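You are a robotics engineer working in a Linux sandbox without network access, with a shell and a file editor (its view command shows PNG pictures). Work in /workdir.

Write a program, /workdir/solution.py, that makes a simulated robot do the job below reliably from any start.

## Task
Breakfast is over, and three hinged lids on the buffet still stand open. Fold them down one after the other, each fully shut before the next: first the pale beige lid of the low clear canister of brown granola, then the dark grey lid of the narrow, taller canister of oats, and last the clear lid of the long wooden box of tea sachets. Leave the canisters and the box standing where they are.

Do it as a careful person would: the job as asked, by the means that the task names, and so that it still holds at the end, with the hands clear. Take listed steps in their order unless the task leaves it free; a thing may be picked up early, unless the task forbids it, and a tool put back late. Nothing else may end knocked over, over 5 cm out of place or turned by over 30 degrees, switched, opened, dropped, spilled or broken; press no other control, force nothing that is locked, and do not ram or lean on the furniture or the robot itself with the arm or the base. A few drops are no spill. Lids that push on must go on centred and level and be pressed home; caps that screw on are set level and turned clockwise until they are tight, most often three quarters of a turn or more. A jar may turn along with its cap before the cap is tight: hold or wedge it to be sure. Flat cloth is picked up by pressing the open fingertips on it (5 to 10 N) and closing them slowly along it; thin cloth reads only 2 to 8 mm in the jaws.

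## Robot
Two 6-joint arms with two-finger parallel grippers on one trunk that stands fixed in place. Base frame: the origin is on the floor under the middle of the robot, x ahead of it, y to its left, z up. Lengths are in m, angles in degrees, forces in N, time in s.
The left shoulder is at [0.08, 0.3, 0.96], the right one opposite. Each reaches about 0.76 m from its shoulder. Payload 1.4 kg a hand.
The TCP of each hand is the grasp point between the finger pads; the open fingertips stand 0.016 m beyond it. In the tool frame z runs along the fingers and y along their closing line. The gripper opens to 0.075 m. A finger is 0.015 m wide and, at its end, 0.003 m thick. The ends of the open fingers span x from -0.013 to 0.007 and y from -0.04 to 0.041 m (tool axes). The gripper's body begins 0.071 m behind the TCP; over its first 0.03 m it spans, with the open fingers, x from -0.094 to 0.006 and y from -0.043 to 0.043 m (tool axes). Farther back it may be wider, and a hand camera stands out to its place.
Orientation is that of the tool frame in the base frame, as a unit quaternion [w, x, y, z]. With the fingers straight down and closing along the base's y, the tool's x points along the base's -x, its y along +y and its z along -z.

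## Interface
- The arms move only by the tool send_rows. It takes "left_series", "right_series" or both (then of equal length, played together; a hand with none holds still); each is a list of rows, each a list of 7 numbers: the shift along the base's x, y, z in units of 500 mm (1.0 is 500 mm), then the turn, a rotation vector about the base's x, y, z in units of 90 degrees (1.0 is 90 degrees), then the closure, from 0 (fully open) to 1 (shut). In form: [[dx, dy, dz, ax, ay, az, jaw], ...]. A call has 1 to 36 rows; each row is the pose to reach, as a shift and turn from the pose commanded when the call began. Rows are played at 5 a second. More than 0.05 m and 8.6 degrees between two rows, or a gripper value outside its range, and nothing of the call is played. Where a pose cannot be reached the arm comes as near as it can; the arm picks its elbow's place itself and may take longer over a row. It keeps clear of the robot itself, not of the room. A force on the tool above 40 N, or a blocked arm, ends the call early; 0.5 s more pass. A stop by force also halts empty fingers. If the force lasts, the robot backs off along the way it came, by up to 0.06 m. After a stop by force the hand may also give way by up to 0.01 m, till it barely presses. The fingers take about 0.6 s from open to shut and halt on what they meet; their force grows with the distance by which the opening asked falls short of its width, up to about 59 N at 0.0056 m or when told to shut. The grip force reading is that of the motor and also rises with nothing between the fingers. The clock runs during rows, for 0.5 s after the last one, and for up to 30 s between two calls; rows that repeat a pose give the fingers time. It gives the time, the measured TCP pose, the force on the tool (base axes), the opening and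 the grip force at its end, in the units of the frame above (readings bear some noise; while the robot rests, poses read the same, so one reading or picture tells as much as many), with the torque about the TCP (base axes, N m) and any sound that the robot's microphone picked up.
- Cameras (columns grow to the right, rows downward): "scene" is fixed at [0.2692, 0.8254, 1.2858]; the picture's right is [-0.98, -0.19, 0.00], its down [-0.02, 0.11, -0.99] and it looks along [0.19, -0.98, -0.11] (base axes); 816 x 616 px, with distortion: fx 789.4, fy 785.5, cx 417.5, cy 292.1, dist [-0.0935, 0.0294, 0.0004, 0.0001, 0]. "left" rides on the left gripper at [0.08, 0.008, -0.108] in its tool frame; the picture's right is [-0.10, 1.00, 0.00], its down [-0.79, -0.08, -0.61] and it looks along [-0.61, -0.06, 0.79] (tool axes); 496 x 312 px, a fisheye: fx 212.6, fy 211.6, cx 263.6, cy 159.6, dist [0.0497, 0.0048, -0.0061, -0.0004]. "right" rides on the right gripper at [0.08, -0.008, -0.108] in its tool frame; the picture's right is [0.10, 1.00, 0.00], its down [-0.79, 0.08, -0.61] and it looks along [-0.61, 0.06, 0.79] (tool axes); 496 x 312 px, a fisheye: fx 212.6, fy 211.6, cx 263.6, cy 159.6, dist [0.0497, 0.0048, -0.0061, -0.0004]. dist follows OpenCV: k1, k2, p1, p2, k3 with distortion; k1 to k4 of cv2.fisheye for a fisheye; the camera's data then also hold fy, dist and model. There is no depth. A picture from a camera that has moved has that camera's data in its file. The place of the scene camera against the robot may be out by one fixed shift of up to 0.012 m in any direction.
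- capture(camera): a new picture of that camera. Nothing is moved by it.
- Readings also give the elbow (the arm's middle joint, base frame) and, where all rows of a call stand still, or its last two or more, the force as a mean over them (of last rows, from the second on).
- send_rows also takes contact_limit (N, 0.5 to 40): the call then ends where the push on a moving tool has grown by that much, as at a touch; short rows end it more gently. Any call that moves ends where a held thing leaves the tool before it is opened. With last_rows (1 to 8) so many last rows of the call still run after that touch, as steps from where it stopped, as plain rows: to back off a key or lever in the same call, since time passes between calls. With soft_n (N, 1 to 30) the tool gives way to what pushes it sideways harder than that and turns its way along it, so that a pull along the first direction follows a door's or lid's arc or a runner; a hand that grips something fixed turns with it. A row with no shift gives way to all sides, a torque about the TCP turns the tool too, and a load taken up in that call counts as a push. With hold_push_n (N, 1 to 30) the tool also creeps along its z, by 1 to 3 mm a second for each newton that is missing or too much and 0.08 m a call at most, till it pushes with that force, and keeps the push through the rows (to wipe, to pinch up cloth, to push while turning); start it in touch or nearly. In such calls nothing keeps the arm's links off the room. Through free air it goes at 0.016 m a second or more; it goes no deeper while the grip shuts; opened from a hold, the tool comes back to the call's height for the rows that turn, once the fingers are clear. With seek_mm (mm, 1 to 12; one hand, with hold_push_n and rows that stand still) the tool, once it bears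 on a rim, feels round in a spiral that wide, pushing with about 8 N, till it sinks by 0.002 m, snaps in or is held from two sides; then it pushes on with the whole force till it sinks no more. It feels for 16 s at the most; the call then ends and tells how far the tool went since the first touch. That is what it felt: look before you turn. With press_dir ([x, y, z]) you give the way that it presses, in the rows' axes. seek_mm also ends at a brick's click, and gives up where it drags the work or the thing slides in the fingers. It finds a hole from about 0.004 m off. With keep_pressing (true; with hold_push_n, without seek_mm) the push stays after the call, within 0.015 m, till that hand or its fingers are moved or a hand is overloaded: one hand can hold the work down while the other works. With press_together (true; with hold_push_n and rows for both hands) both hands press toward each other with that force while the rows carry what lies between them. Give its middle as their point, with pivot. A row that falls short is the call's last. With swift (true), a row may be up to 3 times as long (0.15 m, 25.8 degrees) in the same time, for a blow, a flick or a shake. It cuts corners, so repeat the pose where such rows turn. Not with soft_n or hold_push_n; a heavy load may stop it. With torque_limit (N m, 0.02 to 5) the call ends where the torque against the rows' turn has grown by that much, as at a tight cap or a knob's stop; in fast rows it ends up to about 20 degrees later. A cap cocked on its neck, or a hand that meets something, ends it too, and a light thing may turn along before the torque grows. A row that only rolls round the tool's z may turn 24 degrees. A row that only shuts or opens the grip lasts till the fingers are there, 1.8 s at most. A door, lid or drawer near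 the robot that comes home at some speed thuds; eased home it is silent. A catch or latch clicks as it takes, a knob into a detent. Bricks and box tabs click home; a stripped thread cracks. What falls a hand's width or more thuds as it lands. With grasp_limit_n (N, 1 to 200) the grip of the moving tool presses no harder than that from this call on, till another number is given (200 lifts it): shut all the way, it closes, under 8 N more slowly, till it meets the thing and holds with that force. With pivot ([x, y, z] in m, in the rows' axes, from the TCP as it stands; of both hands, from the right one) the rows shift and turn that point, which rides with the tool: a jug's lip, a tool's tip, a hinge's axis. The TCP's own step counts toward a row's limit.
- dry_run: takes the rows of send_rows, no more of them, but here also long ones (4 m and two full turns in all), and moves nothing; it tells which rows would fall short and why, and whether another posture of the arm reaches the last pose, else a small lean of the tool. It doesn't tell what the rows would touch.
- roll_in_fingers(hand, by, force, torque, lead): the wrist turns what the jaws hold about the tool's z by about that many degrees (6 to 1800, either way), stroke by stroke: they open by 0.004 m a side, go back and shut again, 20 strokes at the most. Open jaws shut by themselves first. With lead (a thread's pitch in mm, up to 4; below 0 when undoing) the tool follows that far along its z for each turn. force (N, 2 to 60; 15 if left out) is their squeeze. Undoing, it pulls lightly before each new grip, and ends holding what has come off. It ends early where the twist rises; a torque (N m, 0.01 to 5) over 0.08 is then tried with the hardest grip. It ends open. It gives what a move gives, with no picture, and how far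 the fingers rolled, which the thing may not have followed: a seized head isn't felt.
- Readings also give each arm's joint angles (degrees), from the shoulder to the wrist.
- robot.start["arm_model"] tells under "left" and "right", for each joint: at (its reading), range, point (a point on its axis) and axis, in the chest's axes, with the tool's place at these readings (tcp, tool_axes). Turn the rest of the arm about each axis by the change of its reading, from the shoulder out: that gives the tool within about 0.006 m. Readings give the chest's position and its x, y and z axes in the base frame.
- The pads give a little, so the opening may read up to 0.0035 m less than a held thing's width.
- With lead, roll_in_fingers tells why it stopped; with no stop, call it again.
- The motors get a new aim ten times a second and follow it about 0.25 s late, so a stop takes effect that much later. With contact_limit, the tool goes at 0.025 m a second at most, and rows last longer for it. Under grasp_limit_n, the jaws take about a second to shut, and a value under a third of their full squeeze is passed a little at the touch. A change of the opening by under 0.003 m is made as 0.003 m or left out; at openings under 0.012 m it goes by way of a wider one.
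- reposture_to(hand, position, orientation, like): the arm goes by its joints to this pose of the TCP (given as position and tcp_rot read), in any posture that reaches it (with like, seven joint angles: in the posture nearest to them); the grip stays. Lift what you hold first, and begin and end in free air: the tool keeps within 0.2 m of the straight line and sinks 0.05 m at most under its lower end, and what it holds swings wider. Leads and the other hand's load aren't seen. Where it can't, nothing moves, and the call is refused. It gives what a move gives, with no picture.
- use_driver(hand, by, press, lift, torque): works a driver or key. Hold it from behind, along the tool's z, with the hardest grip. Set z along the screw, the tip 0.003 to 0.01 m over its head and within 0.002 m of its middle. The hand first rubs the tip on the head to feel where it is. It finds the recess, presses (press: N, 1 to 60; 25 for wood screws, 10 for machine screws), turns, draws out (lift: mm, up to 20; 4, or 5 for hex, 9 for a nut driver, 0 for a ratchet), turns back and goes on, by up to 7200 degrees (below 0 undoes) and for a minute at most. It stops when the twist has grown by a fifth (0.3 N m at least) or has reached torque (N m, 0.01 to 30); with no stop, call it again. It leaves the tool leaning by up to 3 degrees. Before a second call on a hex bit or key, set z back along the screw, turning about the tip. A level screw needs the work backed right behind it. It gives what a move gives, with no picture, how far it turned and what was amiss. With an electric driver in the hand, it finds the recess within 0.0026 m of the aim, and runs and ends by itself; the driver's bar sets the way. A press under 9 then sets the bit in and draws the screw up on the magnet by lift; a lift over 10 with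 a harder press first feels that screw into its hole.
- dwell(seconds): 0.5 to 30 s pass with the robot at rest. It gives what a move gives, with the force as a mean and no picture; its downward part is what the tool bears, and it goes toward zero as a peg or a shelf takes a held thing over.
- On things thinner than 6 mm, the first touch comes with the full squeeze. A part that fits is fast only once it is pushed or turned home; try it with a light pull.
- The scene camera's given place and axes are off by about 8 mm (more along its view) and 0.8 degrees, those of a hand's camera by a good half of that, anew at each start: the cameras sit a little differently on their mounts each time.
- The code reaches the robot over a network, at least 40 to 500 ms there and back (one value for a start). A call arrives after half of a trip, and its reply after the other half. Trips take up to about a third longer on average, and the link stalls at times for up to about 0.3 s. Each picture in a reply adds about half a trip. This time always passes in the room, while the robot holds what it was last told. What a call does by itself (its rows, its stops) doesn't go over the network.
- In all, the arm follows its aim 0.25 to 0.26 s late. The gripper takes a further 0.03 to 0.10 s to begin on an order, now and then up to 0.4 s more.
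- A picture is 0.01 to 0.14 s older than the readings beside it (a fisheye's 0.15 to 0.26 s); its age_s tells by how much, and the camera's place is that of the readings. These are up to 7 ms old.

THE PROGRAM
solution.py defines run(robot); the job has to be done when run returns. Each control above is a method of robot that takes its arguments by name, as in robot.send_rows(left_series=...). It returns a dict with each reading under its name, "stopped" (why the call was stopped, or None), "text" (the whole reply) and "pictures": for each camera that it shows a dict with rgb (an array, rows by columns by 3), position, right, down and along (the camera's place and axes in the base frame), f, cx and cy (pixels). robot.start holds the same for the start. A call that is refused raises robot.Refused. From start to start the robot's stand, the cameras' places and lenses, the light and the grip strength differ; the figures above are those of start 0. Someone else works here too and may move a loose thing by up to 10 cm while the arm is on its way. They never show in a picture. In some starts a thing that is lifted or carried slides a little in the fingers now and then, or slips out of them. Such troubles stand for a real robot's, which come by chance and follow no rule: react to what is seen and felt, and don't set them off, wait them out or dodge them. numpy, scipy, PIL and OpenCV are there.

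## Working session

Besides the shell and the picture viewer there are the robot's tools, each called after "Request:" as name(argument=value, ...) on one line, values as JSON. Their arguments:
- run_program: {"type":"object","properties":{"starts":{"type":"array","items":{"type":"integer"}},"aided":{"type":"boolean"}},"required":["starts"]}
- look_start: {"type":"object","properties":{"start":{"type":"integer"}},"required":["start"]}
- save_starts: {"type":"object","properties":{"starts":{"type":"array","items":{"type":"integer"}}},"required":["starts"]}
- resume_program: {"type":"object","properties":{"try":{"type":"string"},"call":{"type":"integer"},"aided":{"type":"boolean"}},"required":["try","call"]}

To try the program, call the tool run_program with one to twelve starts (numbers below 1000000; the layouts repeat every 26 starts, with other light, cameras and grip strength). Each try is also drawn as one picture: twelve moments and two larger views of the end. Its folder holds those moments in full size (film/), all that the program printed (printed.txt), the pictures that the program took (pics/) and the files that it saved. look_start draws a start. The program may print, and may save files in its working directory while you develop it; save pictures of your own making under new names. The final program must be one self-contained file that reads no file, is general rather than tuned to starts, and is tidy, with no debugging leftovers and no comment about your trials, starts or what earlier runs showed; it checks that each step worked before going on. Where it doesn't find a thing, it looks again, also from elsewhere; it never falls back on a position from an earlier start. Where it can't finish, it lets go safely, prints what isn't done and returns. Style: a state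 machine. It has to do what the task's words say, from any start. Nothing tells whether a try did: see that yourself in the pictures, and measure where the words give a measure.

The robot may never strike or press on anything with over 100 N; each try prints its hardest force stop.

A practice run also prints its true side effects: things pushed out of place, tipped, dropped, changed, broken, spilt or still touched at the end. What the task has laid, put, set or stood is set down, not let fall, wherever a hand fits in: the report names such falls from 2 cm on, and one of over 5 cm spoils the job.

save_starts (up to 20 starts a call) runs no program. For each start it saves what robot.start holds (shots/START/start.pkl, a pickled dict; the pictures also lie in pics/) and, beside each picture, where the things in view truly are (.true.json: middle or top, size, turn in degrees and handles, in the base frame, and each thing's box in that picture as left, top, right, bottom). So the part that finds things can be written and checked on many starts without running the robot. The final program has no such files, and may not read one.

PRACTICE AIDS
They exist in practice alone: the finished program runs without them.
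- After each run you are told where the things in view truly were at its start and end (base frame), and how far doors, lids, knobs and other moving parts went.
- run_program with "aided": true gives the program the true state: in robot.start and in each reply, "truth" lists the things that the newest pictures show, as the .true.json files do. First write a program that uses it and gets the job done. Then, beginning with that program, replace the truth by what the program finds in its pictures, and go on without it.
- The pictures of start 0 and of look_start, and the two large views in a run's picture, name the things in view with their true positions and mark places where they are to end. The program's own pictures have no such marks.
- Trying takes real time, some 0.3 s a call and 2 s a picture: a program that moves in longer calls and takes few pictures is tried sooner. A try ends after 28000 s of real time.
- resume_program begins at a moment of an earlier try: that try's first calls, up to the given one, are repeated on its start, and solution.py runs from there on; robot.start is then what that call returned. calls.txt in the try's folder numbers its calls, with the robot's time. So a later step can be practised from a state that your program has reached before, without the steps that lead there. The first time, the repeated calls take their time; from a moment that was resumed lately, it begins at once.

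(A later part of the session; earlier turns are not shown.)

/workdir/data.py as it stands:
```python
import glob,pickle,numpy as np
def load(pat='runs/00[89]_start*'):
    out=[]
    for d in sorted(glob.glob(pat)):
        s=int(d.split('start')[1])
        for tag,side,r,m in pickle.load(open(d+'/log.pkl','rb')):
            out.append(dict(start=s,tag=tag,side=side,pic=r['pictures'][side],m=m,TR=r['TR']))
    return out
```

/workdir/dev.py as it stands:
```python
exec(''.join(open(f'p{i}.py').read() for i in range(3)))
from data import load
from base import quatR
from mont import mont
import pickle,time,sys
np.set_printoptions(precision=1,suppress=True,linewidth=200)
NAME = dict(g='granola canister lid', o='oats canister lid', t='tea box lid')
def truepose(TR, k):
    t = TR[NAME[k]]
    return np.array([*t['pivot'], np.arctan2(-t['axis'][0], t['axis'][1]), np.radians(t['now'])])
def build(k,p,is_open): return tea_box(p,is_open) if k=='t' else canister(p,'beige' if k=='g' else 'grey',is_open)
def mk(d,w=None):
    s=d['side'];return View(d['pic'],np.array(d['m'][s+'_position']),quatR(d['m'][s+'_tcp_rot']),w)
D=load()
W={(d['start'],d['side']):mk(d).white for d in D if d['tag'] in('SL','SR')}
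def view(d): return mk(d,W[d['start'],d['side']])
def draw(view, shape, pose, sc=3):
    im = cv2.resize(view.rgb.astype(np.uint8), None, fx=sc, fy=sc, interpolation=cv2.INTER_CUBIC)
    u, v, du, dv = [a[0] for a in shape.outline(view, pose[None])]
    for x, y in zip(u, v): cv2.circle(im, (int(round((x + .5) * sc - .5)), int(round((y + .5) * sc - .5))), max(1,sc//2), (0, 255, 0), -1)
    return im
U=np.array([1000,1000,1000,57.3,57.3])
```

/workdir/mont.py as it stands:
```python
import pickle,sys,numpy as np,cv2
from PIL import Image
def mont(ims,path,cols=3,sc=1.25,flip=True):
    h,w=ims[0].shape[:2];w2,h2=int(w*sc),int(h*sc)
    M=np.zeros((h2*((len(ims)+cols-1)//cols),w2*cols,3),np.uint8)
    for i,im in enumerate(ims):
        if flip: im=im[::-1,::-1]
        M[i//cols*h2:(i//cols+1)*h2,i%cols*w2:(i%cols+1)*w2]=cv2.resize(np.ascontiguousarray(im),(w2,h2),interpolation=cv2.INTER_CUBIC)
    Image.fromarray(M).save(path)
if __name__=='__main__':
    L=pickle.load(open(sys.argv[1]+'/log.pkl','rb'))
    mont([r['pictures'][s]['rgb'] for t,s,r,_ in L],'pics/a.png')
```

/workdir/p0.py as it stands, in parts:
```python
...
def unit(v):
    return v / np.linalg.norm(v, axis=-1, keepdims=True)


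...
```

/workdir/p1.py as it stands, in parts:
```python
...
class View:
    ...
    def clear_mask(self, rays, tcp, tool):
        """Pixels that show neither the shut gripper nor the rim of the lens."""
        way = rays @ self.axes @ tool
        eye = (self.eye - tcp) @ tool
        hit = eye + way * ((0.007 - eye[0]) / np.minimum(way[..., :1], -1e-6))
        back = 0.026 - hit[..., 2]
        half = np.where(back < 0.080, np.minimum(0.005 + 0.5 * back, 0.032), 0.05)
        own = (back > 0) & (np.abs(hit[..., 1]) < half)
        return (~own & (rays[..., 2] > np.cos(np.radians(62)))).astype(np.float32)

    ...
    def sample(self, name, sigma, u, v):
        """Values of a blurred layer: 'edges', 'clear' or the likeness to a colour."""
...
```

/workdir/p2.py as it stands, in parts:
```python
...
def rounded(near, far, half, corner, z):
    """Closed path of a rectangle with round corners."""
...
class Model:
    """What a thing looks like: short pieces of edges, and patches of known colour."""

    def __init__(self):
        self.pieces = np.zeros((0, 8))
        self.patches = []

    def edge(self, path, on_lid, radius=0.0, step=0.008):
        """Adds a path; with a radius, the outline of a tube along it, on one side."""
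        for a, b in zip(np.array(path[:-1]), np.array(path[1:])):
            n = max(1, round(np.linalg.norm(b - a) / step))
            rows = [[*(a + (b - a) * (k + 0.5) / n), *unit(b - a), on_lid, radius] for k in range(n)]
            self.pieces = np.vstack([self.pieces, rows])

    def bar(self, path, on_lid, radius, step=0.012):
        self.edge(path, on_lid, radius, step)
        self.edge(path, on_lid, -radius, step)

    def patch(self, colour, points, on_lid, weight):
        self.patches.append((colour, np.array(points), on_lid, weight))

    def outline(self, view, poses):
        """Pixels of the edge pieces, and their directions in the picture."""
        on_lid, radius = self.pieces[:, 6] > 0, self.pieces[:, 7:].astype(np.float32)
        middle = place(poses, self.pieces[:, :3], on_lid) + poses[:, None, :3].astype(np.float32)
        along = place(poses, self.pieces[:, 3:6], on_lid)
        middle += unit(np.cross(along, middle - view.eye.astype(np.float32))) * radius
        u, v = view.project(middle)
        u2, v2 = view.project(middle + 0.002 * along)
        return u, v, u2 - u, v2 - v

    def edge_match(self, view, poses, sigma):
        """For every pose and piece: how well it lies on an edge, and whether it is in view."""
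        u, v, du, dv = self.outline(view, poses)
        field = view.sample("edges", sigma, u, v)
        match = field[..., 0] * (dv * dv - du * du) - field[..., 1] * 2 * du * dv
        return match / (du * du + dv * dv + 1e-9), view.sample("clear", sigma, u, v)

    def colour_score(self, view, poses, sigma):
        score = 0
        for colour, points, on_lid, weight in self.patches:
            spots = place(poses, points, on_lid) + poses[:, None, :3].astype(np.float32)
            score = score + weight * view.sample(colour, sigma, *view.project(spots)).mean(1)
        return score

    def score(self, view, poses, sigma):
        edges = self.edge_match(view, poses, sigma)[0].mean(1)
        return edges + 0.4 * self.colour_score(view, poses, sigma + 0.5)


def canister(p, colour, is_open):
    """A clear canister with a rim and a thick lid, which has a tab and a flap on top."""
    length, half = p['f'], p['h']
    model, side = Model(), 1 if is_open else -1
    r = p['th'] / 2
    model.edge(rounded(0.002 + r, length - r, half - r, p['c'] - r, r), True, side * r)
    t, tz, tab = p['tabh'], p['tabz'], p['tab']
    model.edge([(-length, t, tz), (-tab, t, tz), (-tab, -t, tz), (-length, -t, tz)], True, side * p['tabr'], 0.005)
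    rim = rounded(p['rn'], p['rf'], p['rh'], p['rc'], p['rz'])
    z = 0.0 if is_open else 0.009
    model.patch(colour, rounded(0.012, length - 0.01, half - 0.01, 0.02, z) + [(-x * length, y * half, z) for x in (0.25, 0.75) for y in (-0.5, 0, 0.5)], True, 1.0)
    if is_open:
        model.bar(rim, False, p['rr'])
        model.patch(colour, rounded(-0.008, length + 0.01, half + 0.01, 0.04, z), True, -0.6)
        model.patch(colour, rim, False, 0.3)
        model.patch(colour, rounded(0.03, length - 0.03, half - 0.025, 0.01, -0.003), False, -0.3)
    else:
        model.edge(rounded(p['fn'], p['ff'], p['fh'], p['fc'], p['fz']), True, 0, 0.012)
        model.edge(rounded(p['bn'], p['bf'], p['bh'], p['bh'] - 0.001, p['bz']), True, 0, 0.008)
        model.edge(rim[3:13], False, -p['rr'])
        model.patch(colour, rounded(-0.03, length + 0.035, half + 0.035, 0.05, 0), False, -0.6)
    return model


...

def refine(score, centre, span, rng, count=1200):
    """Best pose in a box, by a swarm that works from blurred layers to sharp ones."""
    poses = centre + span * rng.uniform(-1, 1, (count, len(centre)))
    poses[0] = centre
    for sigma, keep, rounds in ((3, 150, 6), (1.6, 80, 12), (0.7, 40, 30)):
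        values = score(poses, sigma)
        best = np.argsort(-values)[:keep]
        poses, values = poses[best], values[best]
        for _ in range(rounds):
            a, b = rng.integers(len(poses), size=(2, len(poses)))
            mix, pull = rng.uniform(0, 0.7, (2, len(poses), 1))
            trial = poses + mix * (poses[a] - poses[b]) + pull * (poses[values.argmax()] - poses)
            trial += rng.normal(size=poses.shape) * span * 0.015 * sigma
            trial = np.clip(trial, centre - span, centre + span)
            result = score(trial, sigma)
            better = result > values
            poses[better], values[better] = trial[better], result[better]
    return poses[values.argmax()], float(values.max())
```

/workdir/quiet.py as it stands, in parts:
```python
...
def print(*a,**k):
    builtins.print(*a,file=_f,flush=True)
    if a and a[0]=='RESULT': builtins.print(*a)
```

View /workdir/pics/a.png

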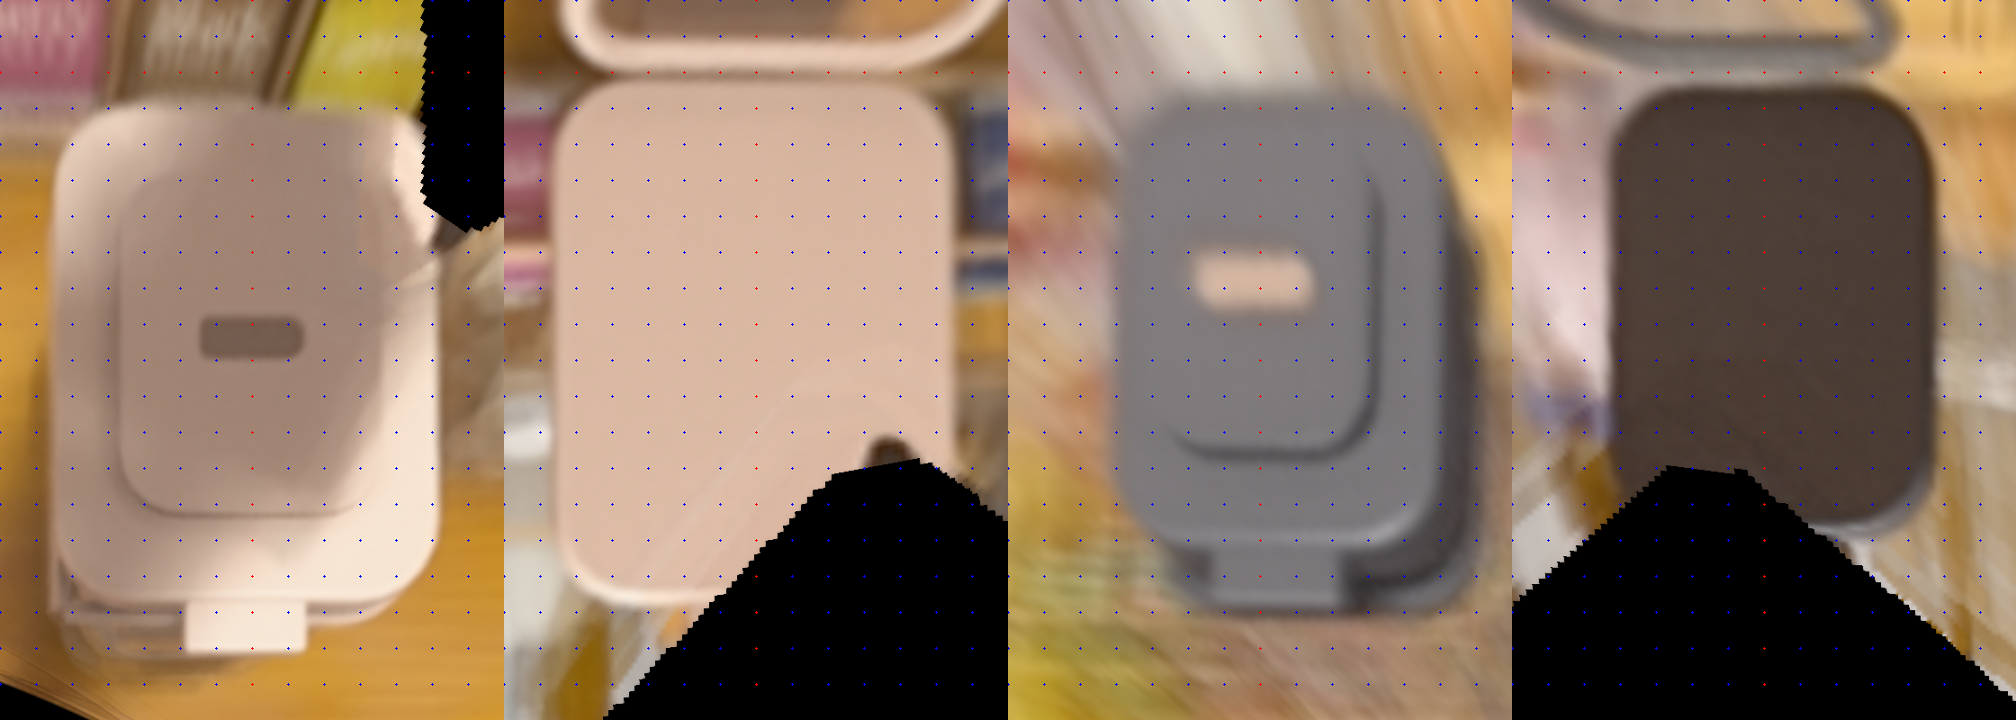

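```bash
cd /workdir && sed -i 's/back = 0.026 - hit/back = 0.030 - hit/; s/back < 0.080, np.minimum(0.005 + 0.5 \* back, 0.032)/back < 0.084, np.minimum(0.005 + 0.48 * back, 0.032)/' p1.py && python - <<'EOF'
s=open('p2.py').read()
a=s.index('def canister');b=s.index('def refine')
s=s[:a]+'''def canister(length, width, colour, is_open):
    """A clear canister with a rim and a thick lid, which has a tab and a flap on top."""
    model, side = Model(), 1 if is_open else -1
    near, far, half = 0.003, 0.003 + length, width / 2
    middle, z = (near + far) / 2, 0.0 if is_open else 0.009
    model.edge(rounded(near + 0.002, far - 0.002, half - 0.002, 0.018, 0.0045), True, side * 0.0045)
    tab = [(-far - 0.003, 0.016), (-far - 0.018, 0.016), (-far - 0.018, -0.016), (-far - 0.003, -0.016)]
    model.edge([(x, y, 0.0045) for x, y in tab], True, side * 0.002, 0.005)
    rim = rounded(near, far, half, 0.018, -0.0035)
    face = rounded(near + 0.008, far - 0.008, half - 0.008, 0.02, z)
    face += [(-middle + x * length, y * width, z) for x in (-0.2, 0.2) for y in (-0.25, 0, 0.25)]
    model.patch(colour, face, True, 1.0)
    if is_open:
        model.bar(rim, False, 0.0035)
        model.patch(colour, rounded(near - 0.01, far + 0.012, half + 0.012, 0.04, z), True, -0.6)
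        model.patch(colour, rim, False, 0.3)
        model.patch(colour, rounded(near + 0.025, far - 0.025, half - 0.025, 0.01, 0), False, -0.3)
    else:
        flap = rounded(middle - 0.35 * length, middle + 0.35 * length, 0.35 * width, 0.017, 0.011)
        model.edge(flap, True, 0, 0.012)
        model.edge(rounded(middle - 0.006, middle + 0.006, 0.015, 0.004, 0.013), True)
        model.bar(rim[3:13], False, 0.0035, 0.016)
        model.patch(colour, rounded(near - 0.02, far + 0.03, half + 0.02, 0.05, 0.015), True, -0.6)
        model.patch("button", [(-middle, y, 0.013) for y in (-0.008, 0, 0.008)], True, 0.25)
    return model


def tea_box(is_open):
    """A wooden frame with five bays of sachets; the lid is a thin frame with a tab."""
    model, half, far = Model(), 0.170, 0.089
    frame = [(-0.003, half), (-far, half), (-far, -half), (-0.003, -half), (-0.003, half)]
    model.bar([(x, y, 0.0015) for x, y in frame], True, 0.002, 0.016)
    tab = [(-far - 0.003, 0.016), (-far - 0.018, 0.016), (-far - 0.018, -0.016), (-far - 0.003, -0.016)]
    model.edge([(x, y, 0.0015) for x, y in tab], True, 0.002 if is_open else -0.002, 0.005)
    for z in (-0.005, -0.071):
        model.bar([(-far, half, z), (-far, -half, z)], False, 0.0027, 0.02)
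    for y in np.linspace(-half, half, 6) * 0.99:
        model.bar([(-0.012, y, -0.006), (-far, y, -0.006), (-far, y, -0.071)], False, 0.0013, 0.02)
    bays = np.linspace(half, -half, 11)[1::2]
    for colour, y in zip(("green", "magenta", "brown", "yellow", "blue"), bays):
        label = [(0.005 - far, y + dy, z) for dy in (-0.018, 0, 0.018) for z in (-0.02, -0.035, -0.055)]
        model.patch(colour, label, False, 0.4 if colour in ("green", "magenta") else 0.15)
    return model


'''+s[b:]
open('p2.py','w').write(s)
s=open('dev.py').read()
s=s.replace("def build(k,p,is_open): return tea_box(p,is_open) if k=='t' else canister(p,'beige' if k=='g' else 'grey',is_open)","def build(k,is_open): return tea_box(is_open) if k=='t' else canister(.14,.105,'beige',is_open) if k=='g' else canister(.12,.085,'grey',is_open)")
open('dev.py','w').write(s)
EOF
cat > loc.py <<'EOF'
from dev import *
rng=np.random.default_rng(0);ims=[]
for tag in sys.argv[1].split(','):
    k=tag[0];op=tag[1:]=='look';m=build(k,op);E=[];t0=time.time()
    for d in D:
        if d['tag']!=tag: continue
        v=view(d);tp=truepose(d['TR'],k)
        c=tp+rng.normal(size=5)*[.008,.008,.005,.03,0];c[4]=np.radians(85 if op else 8)
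        span=np.array([.035,.035,.022,.15,np.radians(40 if op else 9)])
        R=[refine(lambda P,sg:m.score(v,P,sg),c,span,rng) for _ in range(2)]
        p,sc=max(R,key=lambda r:r[1]);E.append([*((p-tp)*U),sc*100,np.abs((R[0][0]-R[1][0])*U)[:3].max()])
        if len(sys.argv)>2: print(d['start'],np.array(E[-1]))
        if len(sys.argv)>2: ims.append(draw(v,m,p,2)[:380,160:760])
    E=np.array(E);print(tag,'mean',E.mean(0),'sd',E.std(0),'max',np.abs(E).max(0),'minscore %.0f'%E[:,5].min(),'%.2fs'%((time.time()-t0)/len(E)/2))
if ims: mont(ims,'pics/a.png',cols=3,sc=1)
EOF
export OMP_NUM_THREADS=1; (python loc.py glook,gup,gdone,gback,tlook,tup > f1.txt 2>&1 & python loc.py olook,oup,odone,oback,tdone,tback > f2.txt 2>&1; wait); cat f1.txt f2.txt; python loc.py oup 1
```

```text
glook mean [ -0.8  -0.9   0.4  -0.8  -2.  104.8   0.2] sd [5.1 6.9 4.4 1.5 1.5 4.6 0.1] max [ 10.   12.6   7.2   3.3   5.4 110.7   0.4] minscore 98 0.15s
gup mean [-5.6  0.5 -1.3  0.3  0.9 76.6  2.6] sd [5.3 7.2 5.7 2.4 1.2 5.4 4.2] max [14.6 11.8 10.5  3.4  3.4 86.5 13. ] minscore 66 0.16s
gdone mean [-6.3  1.   1.4  0.3  0.2 82.   0.2] sd [5.8 6.7 6.5 2.3 1.3 4.7 0.1] max [14.5 11.1 12.4  3.4  2.7 92.8  0.6] minscore 73 0.16s
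gback mean [-3.5  3.6  6.2  0.3 -0.5 81.8  0.4] sd [7.2 7.8 5.6 1.7 0.7 4.9 0.2] max [17.7 13.6 12.5  2.5  1.3 91.4  0.8] minscore 75 0.15s
tlook mean [ 4.   2.1 -2.2 -0.5 -0.8 92.   0.4] sd [6.3 8.2 5.2 1.7 0.4 2.5 0.2] max [14.9 13.  12.1  2.9  1.5 94.9  0.9] minscore 86 0.25s
tup mean [ 3.9  0.1 -1.3 -0.1  0.1 88.7  0.9] sd [7.8 4.7 5.  1.4 0.2 6.8 1.3] max [ 13.2  10.1  10.6   2.4   0.5 101.5   4.1] minscore 79 0.26s
olook mean [-1.2 -4.  -0.5 -0.5  0.4 80.3  1. ] sd [6.8 5.2 4.7 1.2 1.  5.9 1.6] max [17.3 11.1  6.6  2.7  2.2 89.   5.9] minscore 68 0.15s
oup mean [ 2.3  3.  -0.3 -0.1  2.3 81.2  6.3] sd [13.2 15.3  6.4  2.8  4.4  3.2 11.6] max [33.2 40.5 14.   7.  12.7 86.3 37.2] minscore 76 0.15s
odone mean [ 5.3  2.1 -0.9 -0.2  2.1 73.5  4.9] sd [16.5 12.1 10.6  2.6  4.5  5.6  6.1] max [39.2 32.7 28.7  5.5 12.2 79.  18.5] minscore 62 0.15s
oback mean [12.2  1.2 -4.  -2.1  0.4 76.8  2.5] sd [9.3 7.5 4.4 1.7 1.  3.4 5.3] max [24.6 13.  11.5  4.6  2.8 85.3 19. ] minscore 71 0.13s
tdone mean [ 4.5 -0.3 -1.8 -0.2 -0.1 89.1  0.3] sd [7.9 6.2 5.1 1.2 0.1 6.  0.4] max [ 15.3  11.6  12.7   2.1   0.4 100.3   1.5] minscore 81 0.25s
tback mean [ 3.6 -0.2 -1.7 -0.4  0.2 94.2  0.2] sd [6.2 8.1 4.9 1.6 0.2 1.6 0.1] max [11.6 12.1 11.   3.   0.5 96.4  0.5] minscore 91 0.24s
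0 [-12.    4.3  12.5  -0.3   0.8  85.3  36.8]
10 [ 41.5  25.3 -23.6   6.3  13.2  81.8   0.4]
2 [-14.   -5.1   2.3   1.5   0.6  81.9   0.1]
1 [-8.2 -5.3  1.5 -2.   0.9 80.2  0.1]
13 [-8.5 -4.7  1.8 -1.3  0.4 77.4  0.2]
19 [ 0.8 -6.5 -2.   0.2  0.3 81.8  0.2]
21 [ 27.7  18.1 -21.1   7.3   5.7  84.4   0.1]
3 [ 34.2  37.1 -15.1   2.6  12.7  85.    0.5]
7 [ 42.5   7.3 -30.8   4.3  11.1  64.    0.3]
8 [-1.1  1.4  9.2 -1.6  0.2 86.3  0.1]
9 [ -2.5 -12.3   3.5  -3.3   0.4  81.7  13.6]
oup mean [ 9.1  5.4 -5.6  1.2  4.2 80.9  4.8] sd [21.4 14.7 13.8  3.3  5.2  5.9 10.8] max [42.5 37.1 30.8  7.3 13.2 86.3 36.8] minscore 64 0.13s
```

View /workdir/pics/a.png

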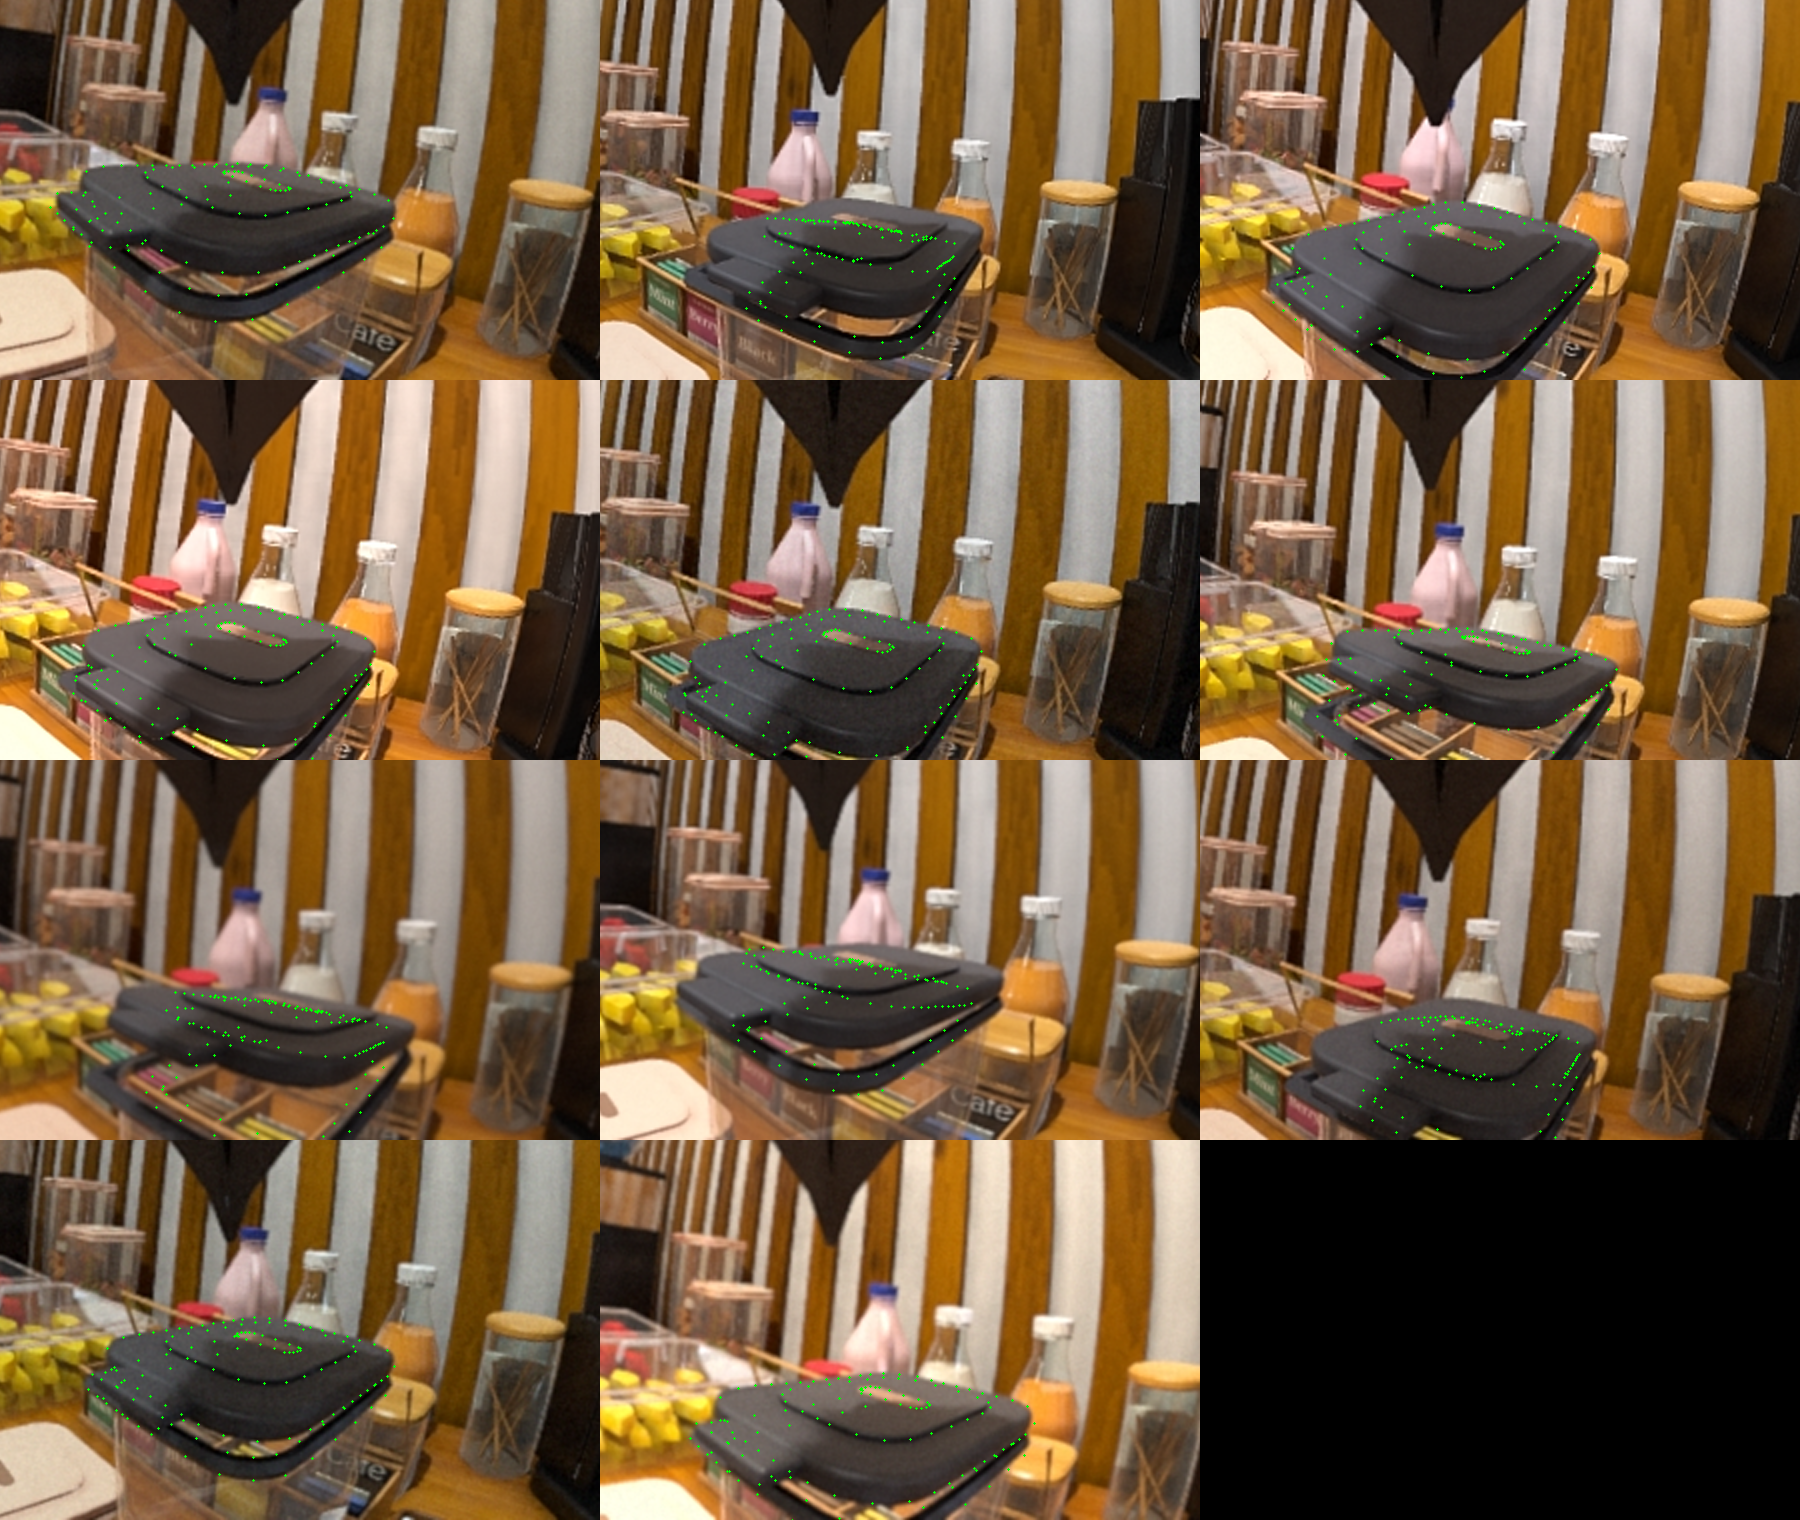

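```bash
cd /workdir && python - <<'EOF'
s=open('p2.py').read()
a=s.index('    def edge_match');b=s.index('    def colour_score')
s=s[:a]+'''    def outline_match(self, view, poses, sigma):
        """For every pose and piece: how well it fits the picture, and whether it is in view."""
        u, v, du, dv = self.outline(view, poses)
        field = view.sample("edges", sigma, u, v)
        match = field[..., 0] * (dv * dv - du * du) - field[..., 1] * 2 * du * dv
        if self.colour:
            out = np.sign(self.pieces[:, 7]).astype(np.float32) * (1.2 + sigma)
            inside = view.sample(self.colour, sigma, u - out * dv, v + out * du)
            outside = view.sample(self.colour, sigma, u + out * dv, v - out * du)
            match = 0.6 * match + inside - outside
        return match, view.sample("clear", sigma, u, v)

'''+s[b:]
s=s.replace('''        return u, v, u2 - u, v2 - v
''','''        size = np.sqrt((u2 - u) ** 2 + (v2 - v) ** 2) + 1e-6
        return u, v, (u2 - u) / size, (v2 - v) / size
''').replace('self.edge_match(','self.outline_match(')
s=s.replace('''    def __init__(self):
        self.pieces''','''    def __init__(self, colour=None):
        self.colour = colour
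        self.pieces''').replace('model, side = Model(), 1','model, side = Model(colour), 1')
open('p2.py','w').write(s)
EOF
export OMP_NUM_THREADS=1; (python loc.py glook,gup,gdone,gback > f1.txt 2>&1 & python loc.py olook,odone,oback > f2.txt 2>&1; wait); cat f1.txt f2.txt; python loc.py oup 1
```

```text
glook mean [ -1.4  -0.6   0.9  -0.6  -2.4 121.8   0.2] sd [5.1 6.9 4.5 1.6 1.2 6.3 0.1] max [ 10.2  12.    8.2   3.2   5.3 130.9   0.4] minscore 113 0.15s
gup mean [-5.6 -0.8 -0.1 -0.2  0.5 69.8  3.8] sd [ 6.3  6.9  5.5  2.3  1.7  5.2 11.1] max [18.1 10.7  8.5  3.8  3.6 79.7 39.1] minscore 60 0.16s
gdone mean [-6.4 -0.4  2.2 -0.2 -0.1 74.2  0.6] sd [6.2 6.7 6.  2.3 1.2 5.1 1.1] max [17.5 10.  11.8  3.9  2.4 84.7  4.2] minscore 65 0.17s
gback mean [-3.1  1.9  7.  -0.4 -0.6 74.   0.4] sd [5.5 6.9 4.4 1.6 0.4 8.7 0.1] max [13.8 12.2 14.   3.1  1.  86.1  0.5] minscore 60 0.19s
olook mean [-2.  -3.5 -0.1  0.   4.1 81.   0.3] sd [ 5.9  5.1  5.2  1.  10.4  7.9  0.2] max [14.9 11.9  9.1  2.1 37.  94.1  0.7] minscore 64 0.14s
odone mean [-6.6 -2.2  3.7  1.4  1.6 66.   9.6] sd [12.9  8.4  7.5  3.4  4.2  2.9 14.9] max [29.7 21.7 15.5 10.7 14.9 71.4 54.3] minscore 61 0.15s
oback mean [-6.6 -9.7  4.1 -0.7  1.2 60.1  4.3] sd [5.9 3.9 5.5 1.7 0.6 5.  6.9] max [19.4 15.7 15.7  4.2  1.9 71.5 18.7] minscore 53 0.16s
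0 [-11.9   4.3  13.   -0.    0.4  74.8   0.1]
10 [ 44.2  16.1 -25.    5.6  14.5  67.6   0.1]
2 [-14.4  -4.2   3.1   2.    0.2  70.2   0.2]
1 [-9.3 -4.3  2.  -1.1  0.9 73.2  0.2]
13 [-10.   -4.1   2.7  -0.7   0.3  70.    0.1]
19 [ 2.3 -4.9 -2.3  1.3  0.6 78.4  0.3]
21 [-5.6 -4.2 -0.9  1.5  0.7 80.3  0.2]
3 [-5.3  6.5 14.  -0.8  0.2 77.2  0.1]
7 [-3.6 -7.5 -2.1 -0.7  0.5 72.3  0.4]
8 [-1.5  1.7  9.5 -1.3  0.3 76.8  0.2]
9 [ -2.5 -12.    3.8  -2.7   0.3  72.2   0.3]
oup mean [-1.6 -1.1  1.6  0.3  1.7 73.9  0.2] sd [15.2  7.4 10.   2.1  4.   3.8  0.1] max [44.2 16.1 25.   5.6 14.5 80.3  0.4] minscore 68 0.16s
```

```bash
cd /workdir && python - <<'EOF'
s=open('p2.py').read()
s=s.replace('''        edges = self.outline_match(view, poses, sigma)[0].mean(1)
        return edges + 0.4 * self.colour_score(view, poses, sigma + 0.5)''','''        match, seen = self.outline_match(view, poses, sigma)
        outline = (match * seen + 0.25 * (1 - seen)).mean(1)
        return outline + 0.4 * self.colour_score(view, poses, sigma + 0.5)''')
open('p2.py','w').write(s)
EOF
cat > loc2.py <<'EOF'
from dev import *
rng=np.random.default_rng(0);ims=[]
for tag in sys.argv[1].split(','):
    k=tag[0];op=tag[1:]=='look';m=build(k,op)
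    for d in D:
        if d['tag']!=tag: continue
        v=view(d);tp=truepose(d['TR'],k)
        R=[]
        for _ in range(8):
            c=tp+rng.normal(size=5)*[.008,.008,.005,.03,0];c[4]=np.radians(85 if op else 8)
            span=np.array([.035,.035,.022,.15,np.radians(40 if op else 9)])
            R.append(refine(lambda P,sg:m.score(v,P,sg),c,span,rng))
        R.sort(key=lambda r:-r[1]);o=[]
        for p,sc in R:
            for e in o:
                if np.abs((p-e[0])*U).max()<5: e[2]+=1;break
            else: o.append([p,sc,1])
        print(tag,d['start'],*[f'{np.round((p-tp)*U).astype(int)} {sc:.2f} x{n} |' for p,sc,n in o[:3]])
EOF
export OMP_NUM_THREADS=1; (python loc2.py gup,oup > f1.txt 2>&1 & python loc2.py olook,odone,oback > f2.txt 2>&1; wait); cat f1.txt f2.txt
```

```text
gup 0 [-10   6   0   3   2] 0.73 x8 |
gup 10 [-8  8 -2  2  3] 0.67 x8 |
gup 2 [-5 10 -6  3  1] 0.78 x8 |
gup 1 [  0 -10   1  -3   1] 0.72 x8 |
gup 13 [ 5 -5 -6 -1  2] 0.69 x8 |
gup 19 [ 1  3 -5  1  0] 0.75 x8 |
gup 21 [-18   0   3   1  -4] 0.71 x8 |
gup 3 [-7  1  9  1  0] 0.65 x8 |
gup 7 [-1 -4 -7 -1  1] 0.80 x8 |
gup 8 [ -6 -11   5  -4   0] 0.76 x8 |
gup 9 [-12  -6   8  -3   0] 0.75 x7 | [-6 -5  3 -2 -3] 0.69 x1 |
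oup 0 [-12   4  13   0   0] 0.75 x6 | [-6  8  9 -1  0] 0.62 x1 | [41 27 -9  3 -2] 0.59 x1 |
oup 10 [-4  2 11  1 -1] 0.76 x5 | [ 45  16 -25   5  15] 0.68 x1 | [ 26  10 -10   5  12] 0.66 x1 |
oup 2 [-14  -4   3   2   0] 0.71 x8 |
oup 1 [-10  -4   2  -1   1] 0.75 x7 | [ 19   7 -21   8   9] 0.58 x1 |
oup 13 [-11  -4   3   0   1] 0.71 x8 |
oup 19 [ 2 -5 -2  1  1] 0.80 x8 |
oup 21 [-5 -4 -1  1  1] 0.82 x8 |
oup 3 [-5  6 14 -1  0] 0.77 x5 | [ 34  37 -15   3  13] 0.65 x1 | [ 53  34 -12   4  -1] 0.63 x1 |
oup 7 [-4 -8 -2 -1  0] 0.74 x8 |
oup 8 [-1  2  9 -1  0] 0.77 x8 |
oup 9 [ -2 -12   4  -3   0] 0.73 x8 |
olook 0 [-8 -3  8 -2  4] 0.77 x5 | [-9 -2  9  0 38] 0.70 x3 |
olook 10 [0 2 5 1 0] 0.84 x8 |
olook 2 [-15  -1  -3   1   0] 0.97 x8 |
olook 1 [ -2 -10  -2  -2   0] 0.83 x8 |
olook 13 [-8 -6 -2  0  0] 0.84 x8 |
olook 19 [ 3 -5 -7  1  0] 0.98 x8 |
olook 21 [-2 -2 -4  1  1] 0.93 x8 |
olook 3 [0 5 8 0 3] 0.86 x8 |
olook 7 [  0 -10  -5   1   1] 0.83 x8 |
olook 8 [ 6  2  2 -1  2] 0.83 x8 |
olook 9 [  2 -13   0  -1   2] 0.87 x8 |
odone 0 [-19   0  15  -2   0] 0.67 x5 | [-11   6  12   1   1] 0.64 x2 | [-3 10 11 -3 -1] 0.63 x1 |
odone 10 [-4  0 10  0  0] 0.69 x5 | [ 27  10 -15   5  14] 0.59 x2 | [ 22   9 -10   5   5] 0.55 x1 |
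odone 2 [-18  -7   5   1   0] 0.67 x8 |
odone 1 [-12  -6   4  -2   0] 0.72 x8 |
odone 13 [-16  -1   4   5   0] 0.66 x8 |
odone 19 [-2 -7  0  2  0] 0.68 x8 |
odone 21 [-13  -9   2   0   0] 0.67 x7 | [-16  -6   3   6   1] 0.65 x1 |
odone 3 [-3  7 12 -1  1] 0.66 x3 | [ 27  36 -15   4  14] 0.61 x1 | [ 31  20 -15   9  15] 0.60 x2 |
odone 7 [-8 -9  1  2  0] 0.68 x8 |
odone 8 [-6  0 12 -1  0] 0.68 x8 |
odone 9 [-4 -8  4  1  1] 0.69 x7 | [ -9 -10   7   0   0] 0.69 x1 |
oback 0 [-12 -10  11  -1   2] 0.60 x2 | [-19 -17  16  -3   0] 0.59 x6 |
oback 10 [-4 -3  9  0  1] 0.63 x6 | [-11  -4  14   3  -1] 0.60 x2 |
oback 2 [-19  -6   2   2   2] 0.55 x8 |
oback 1 [ -7 -15   2  -3   1] 0.63 x8 |
oback 13 [-12 -10   0   0   1] 0.56 x8 |
oback 19 [-13 -13   6   6  -1] 0.58 x6 | [-21 -17   9   5  -1] 0.57 x2 |
oback 21 [-10  -9   1   1   1] 0.59 x7 | [-27 -16  11   5  -1] 0.58 x1 |
oback 3 [-24 -26  24  -5  -1] 0.54 x4 | [ -9 -11  16  -4  -1] 0.53 x4 |
oback 7 [ -2 -14  -2   0   1] 0.64 x8 |
oback 8 [ 1 -4  6 -1  2] 0.58 x8 |
oback 9 [  1 -14   3   0   2] 0.72 x8 |
```

```bash
cd /workdir && cat p2.py | sed -n 1,200p
```

```text
# ---------------------------------------------------------------- models of the things
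# A pose is (x, y, z of the hinge's middle, yaw, lid angle), angles in radians. In the
# hinge's frame y runs along the hinge and the shut lid reaches out along -x.

def rounded(near, far, half, corner, z):
    """Closed path of a rectangle with round corners."""
    centres = [(-near - corner, half - corner), (corner - far, half - corner),
               (corner - far, corner - half), (-near - corner, corner - half)]
    loop = [(x + corner * np.cos(a), y + corner * np.sin(a), z)
            for k, (x, y) in enumerate(centres)
            for a in np.linspace(k, k + 1, 4) * np.pi / 2]
    return loop + loop[:1]


def place(poses, local, on_lid):
    """Vectors of the hinge's frame, turned into the base's axes for every pose."""
    poses = poses.astype(np.float32)[:, None, :]
    x, y, z = local.astype(np.float32).T
    c = np.where(on_lid, np.cos(poses[..., 4]), np.float32(1))
    s = np.where(on_lid, np.sin(poses[..., 4]), np.float32(0))
    x, z = c * x + s * z, c * z - s * x
    c, s = np.cos(poses[..., 3]), np.sin(poses[..., 3])
    return np.stack([c * x - s * y, s * x + c * y, z], -1)


class Model:
    """What a thing looks like: short pieces of edges, and patches of known colour."""

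    def __init__(self, colour=None):
        self.colour = colour
        self.pieces = np.zeros((0, 8))
        self.patches = []

    def edge(self, path, on_lid, radius=0.0, step=0.008):
        """Adds a path; with a radius, the outline of a tube along it, on one side."""
        for a, b in zip(np.array(path[:-1]), np.array(path[1:])):
            n = max(1, round(np.linalg.norm(b - a) / step))
            rows = [[*(a + (b - a) * (k + 0.5) / n), *unit(b - a), on_lid, radius] for k in range(n)]
            self.pieces = np.vstack([self.pieces, rows])

    def bar(self, path, on_lid, radius, step=0.012):
        self.edge(path, on_lid, radius, step)
        self.edge(path, on_lid, -radius, step)

    def patch(self, colour, points, on_lid, weight):
        self.patches.append((colour, np.array(points), on_lid, weight))

    def outline(self, view, poses):
        """Pixels of the edge pieces, and their directions in the picture."""
        on_lid, radius = self.pieces[:, 6] > 0, self.pieces[:, 7:].astype(np.float32)
        middle = place(poses, self.pieces[:, :3], on_lid) + poses[:, None, :3].astype(np.float32)
        along = place(poses, self.pieces[:, 3:6], on_lid)
        middle += unit(np.cross(along, middle - view.eye.astype(np.float32))) * radius
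        u, v = view.project(middle)
        u2, v2 = view.project(middle + 0.002 * along)
        size = np.sqrt((u2 - u) ** 2 + (v2 - v) ** 2) + 1e-6
        return u, v, (u2 - u) / size, (v2 - v) / size

    def outline_match(self, view, poses, sigma):
        """For every pose and piece: how well it fits the picture, and whether it is in view."""
        u, v, du, dv = self.outline(view, poses)
        field = view.sample("edges", sigma, u, v)
        match = field[..., 0] * (dv * dv - du * du) - field[..., 1] * 2 * du * dv
        if self.colour:
            out = np.sign(self.pieces[:, 7]).astype(np.float32) * (1.2 + sigma)
            inside = view.sample(self.colour, sigma, u - out * dv, v + out * du)
            outside = view.sample(self.colour, sigma, u + out * dv, v - out * du)
            match = 0.6 * match + inside - outside
        return match, view.sample("clear", sigma, u, v)

    def colour_score(self, view, poses, sigma):
        score = 0
        for colour, points, on_lid, weight in self.patches:
            spots = place(poses, points, on_lid) + poses[:, None, :3].astype(np.float32)
            score = score + weight * view.sample(colour, sigma, *view.project(spots)).mean(1)
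        return score

    def score(self, view, poses, sigma):
        match, seen = self.outline_match(view, poses, sigma)
        outline = (match * seen + 0.25 * (1 - seen)).mean(1)
        return outline + 0.4 * self.colour_score(view, poses, sigma + 0.5)


def canister(length, width, colour, is_open):
    """A clear canister with a rim and a thick lid, which has a tab and a flap on top."""
    model, side = Model(colour), 1 if is_open else -1
    near, far, half = 0.003, 0.003 + length, width / 2
    middle, z = (near + far) / 2, 0.0 if is_open else 0.009
    model.edge(rounded(near + 0.002, far - 0.002, half - 0.002, 0.018, 0.0045), True, side * 0.0045)
    tab = [(-far - 0.003, 0.016), (-far - 0.018, 0.016), (-far - 0.018, -0.016), (-far - 0.003, -0.016)]
    model.edge([(x, y, 0.0045) for x, y in tab], True, side * 0.002, 0.005)
    rim = rounded(near, far, half, 0.018, -0.0035)
    face = rounded(near + 0.008, far - 0.008, half - 0.008, 0.02, z)
    face += [(-middle + x * length, y * width, z) for x in (-0.2, 0.2) for y in (-0.25, 0, 0.25)]
    model.patch(colour, face, True, 1.0)
    if is_open:
        model.bar(rim, False, 0.0035)
        model.patch(colour, rounded(near - 0.01, far + 0.012, half + 0.012, 0.04, z), True, -0.6)
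        model.patch(colour, rim, False, 0.3)
        model.patch(colour, rounded(near + 0.025, far - 0.025, half - 0.025, 0.01, 0), False, -0.3)
    else:
        flap = rounded(middle - 0.35 * length, middle + 0.35 * length, 0.35 * width, 0.017, 0.011)
        model.edge(flap, True, 0, 0.012)
        model.edge(rounded(middle - 0.006, middle + 0.006, 0.015, 0.004, 0.013), True)
        model.bar(rim[3:13], False, 0.0035, 0.016)
        model.patch(colour, rounded(near - 0.02, far + 0.03, half + 0.02, 0.05, 0.015), True, -0.6)
        model.patch("button", [(-middle, y, 0.013) for y in (-0.008, 0, 0.008)], True, 0.25)
    return model


def tea_box(is_open):
    """A wooden frame with five bays of sachets; the lid is a thin frame with a tab."""
    model, half, far = Model(), 0.170, 0.089
    frame = [(-0.003, half), (-far, half), (-far, -half), (-0.003, -half), (-0.003, half)]
    model.bar([(x, y, 0.0015) for x, y in frame], True, 0.002, 0.016)
    tab = [(-far - 0.003, 0.016), (-far - 0.018, 0.016), (-far - 0.018, -0.016), (-far - 0.003, -0.016)]
    model.edge([(x, y, 0.0015) for x, y in tab], True, 0.002 if is_open else -0.002, 0.005)
    for z in (-0.005, -0.071):
        model.bar([(-far, half, z), (-far, -half, z)], False, 0.0027, 0.02)
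    for y in np.linspace(-half, half, 6) * 0.99:
        model.bar([(-0.012, y, -0.006), (-far, y, -0.006), (-far, y, -0.071)], False, 0.0013, 0.02)
    bays = np.linspace(half, -half, 11)[1::2]
    for colour, y in zip(("green", "magenta", "brown", "yellow", "blue"), bays):
        label = [(0.005 - far, y + dy, z) for dy in (-0.018, 0, 0.018) for z in (-0.02, -0.035, -0.055)]
        model.patch(colour, label, False, 0.4 if colour in ("green", "magenta") else 0.15)
    return model


def refine(score, centre, span, rng, count=1200):
    """Best pose in a box, by a swarm that works from blurred layers to sharp ones."""
    poses = centre + span * rng.uniform(-1, 1, (count, len(centre)))
    poses[0] = centre
    for sigma, keep, rounds in ((3, 150, 6), (1.6, 80, 12), (0.7, 40, 30)):
        values = score(poses, sigma)
        best = np.argsort(-values)[:keep]
        poses, values = poses[best], values[best]
        for _ in range(rounds):
            a, b = rng.integers(len(poses), size=(2, len(poses)))
            mix, pull = rng.uniform(0, 0.7, (2, len(poses), 1))
            trial = poses + mix * (poses[a] - poses[b]) + pull * (poses[values.argmax()] - poses)
            trial += rng.normal(size=poses.shape) * span * 0.015 * sigma
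            trial = np.clip(trial, centre - span, centre + span)
            result = score(trial, sigma)
            better = result > values
            poses[better], values[better] = trial[better], result[better]
    return poses[values.argmax()], float(values.max())
```

```bash
cd /workdir && python - <<'EOF'
s=open('p2.py').read()
s=s.replace('''    def __init__(self, colour=None):
        self.colour = colour
''','''    def __init__(self, colour=None, stacked=False):
        self.colour = colour      # of the parts inside the outline, if they have just one
        self.stacked = stacked    # the lid lies on the rim, and the two share one outline
''')
s=s.replace('''        """Pixels of the edge pieces, and their directions in the picture."""''','''        """Pixels of the edge pieces, their directions there, and which of them bound the thing."""''')
s=s.replace('''        middle += unit(np.cross(along, middle - view.eye.astype(np.float32))) * radius
''','''        outward = unit(np.cross(along, middle - view.eye.astype(np.float32))) * radius
        middle += outward
        bounds = (outward[..., 2] > 0) == on_lid if self.stacked else True
''')
s=s.replace("return u, v, (u2 - u) / size, (v2 - v) / size","return u, v, (u2 - u) / size, (v2 - v) / size, bounds")
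s=s.replace("u, v, du, dv = self.outline(view, poses)","u, v, du, dv, bounds = self.outline(view, poses)")
s=s.replace("match = 0.6 * match + inside - outside","match = 0.6 * match + (inside - outside) * bounds")
s=s.replace("Model(colour), 1 if","Model(colour, stacked=not is_open), 1 if")
s=s.replace("model.bar(rim[3:13], False, 0.0035, 0.016)","model.edge(rim[3:13], False, -0.0035)")
open('p2.py','w').write(s)
s=open('dev.py').read()
s=s.replace("u, v, du, dv = [a[0] for a in shape.outline(view, pose[None])]","u, v = [a[0] for a in shape.outline(view, pose[None])[:2]]")
open('dev.py','w').write(s)
s=open('loc.py').read()
s=s.replace("for _ in range(2)]","for _ in range(4)]").replace("len(E)/2","len(E)")
open('loc.py','w').write(s)
EOF
export OMP_NUM_THREADS=1; (python loc.py glook,gup,gdone,gback > f1.txt 2>&1 & python loc.py olook,oup,odone,oback > f2.txt 2>&1; wait); cat f1.txt f2.txt; python loc.py odone 1 >/dev/null
```

```text
glook mean [ -1.5  -0.6   1.   -0.6  -2.2 126.2   0.2] sd [5.1 6.9 4.5 1.5 1.1 5.9 0.1] max [ 10.1  11.9   8.    3.2   5.3 135.    0.3] minscore 118 0.61s
gup mean [-7.7 -0.4  0.6 -0.4  0.9 71.9  2.2] sd [5.2 6.8 6.7 2.4 1.3 4.2 3.6] max [15.3 11.  12.8  4.5  2.4 78.9 12. ] minscore 64 0.63s
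gdone mean [-6.1 -0.1  1.4 -0.1  0.3 75.5  1. ] sd [5.7 6.6 6.7 2.3 1.4 4.3 2.2] max [14.3 10.2 12.   3.3  2.3 82.8  7.8] minscore 69 0.55s
gback mean [-5.5  2.6  8.8 -0.4 -0.9 73.2  0.7] sd [6.3 6.9 5.1 1.6 0.4 7.5 1.4] max [17.6 11.9 14.6  3.1  1.  84.3  5.2] minscore 61 0.52s
olook mean [-2.2 -3.7 -0.1 -0.2  1.3 86.7  0.4] sd [5.7 5.2 4.9 1.2 1.4 6.2 0.3] max [15.4 12.4  8.1  2.1  4.5 98.   1. ] minscore 77 0.56s
oup mean [-5.9 -2.4  4.8 -0.2  0.2 72.2  3.1] sd [4.5 5.  5.5 1.4 0.4 2.7 8.2] max [14.1 11.1 13.6  2.5  0.8 76.2 29. ] minscore 67 0.57s
odone mean [-9.4 -3.1  6.4  0.6  0.1 69.7  4.7] sd [ 5.7  5.1  4.8  1.7  0.4  1.9 10.1] max [18.7  9.6 15.   3.7  1.2 74.5 35.6] minscore 67 0.52s
oback mean [-3.8 -6.4  2.3  0.4  1.9 63.5  0.7] sd [7.9 5.3 4.8 1.3 1.1 3.9 0.9] max [18.2 12.9 11.1  2.5  3.2 74.   3.5] minscore 58 0.46s
```

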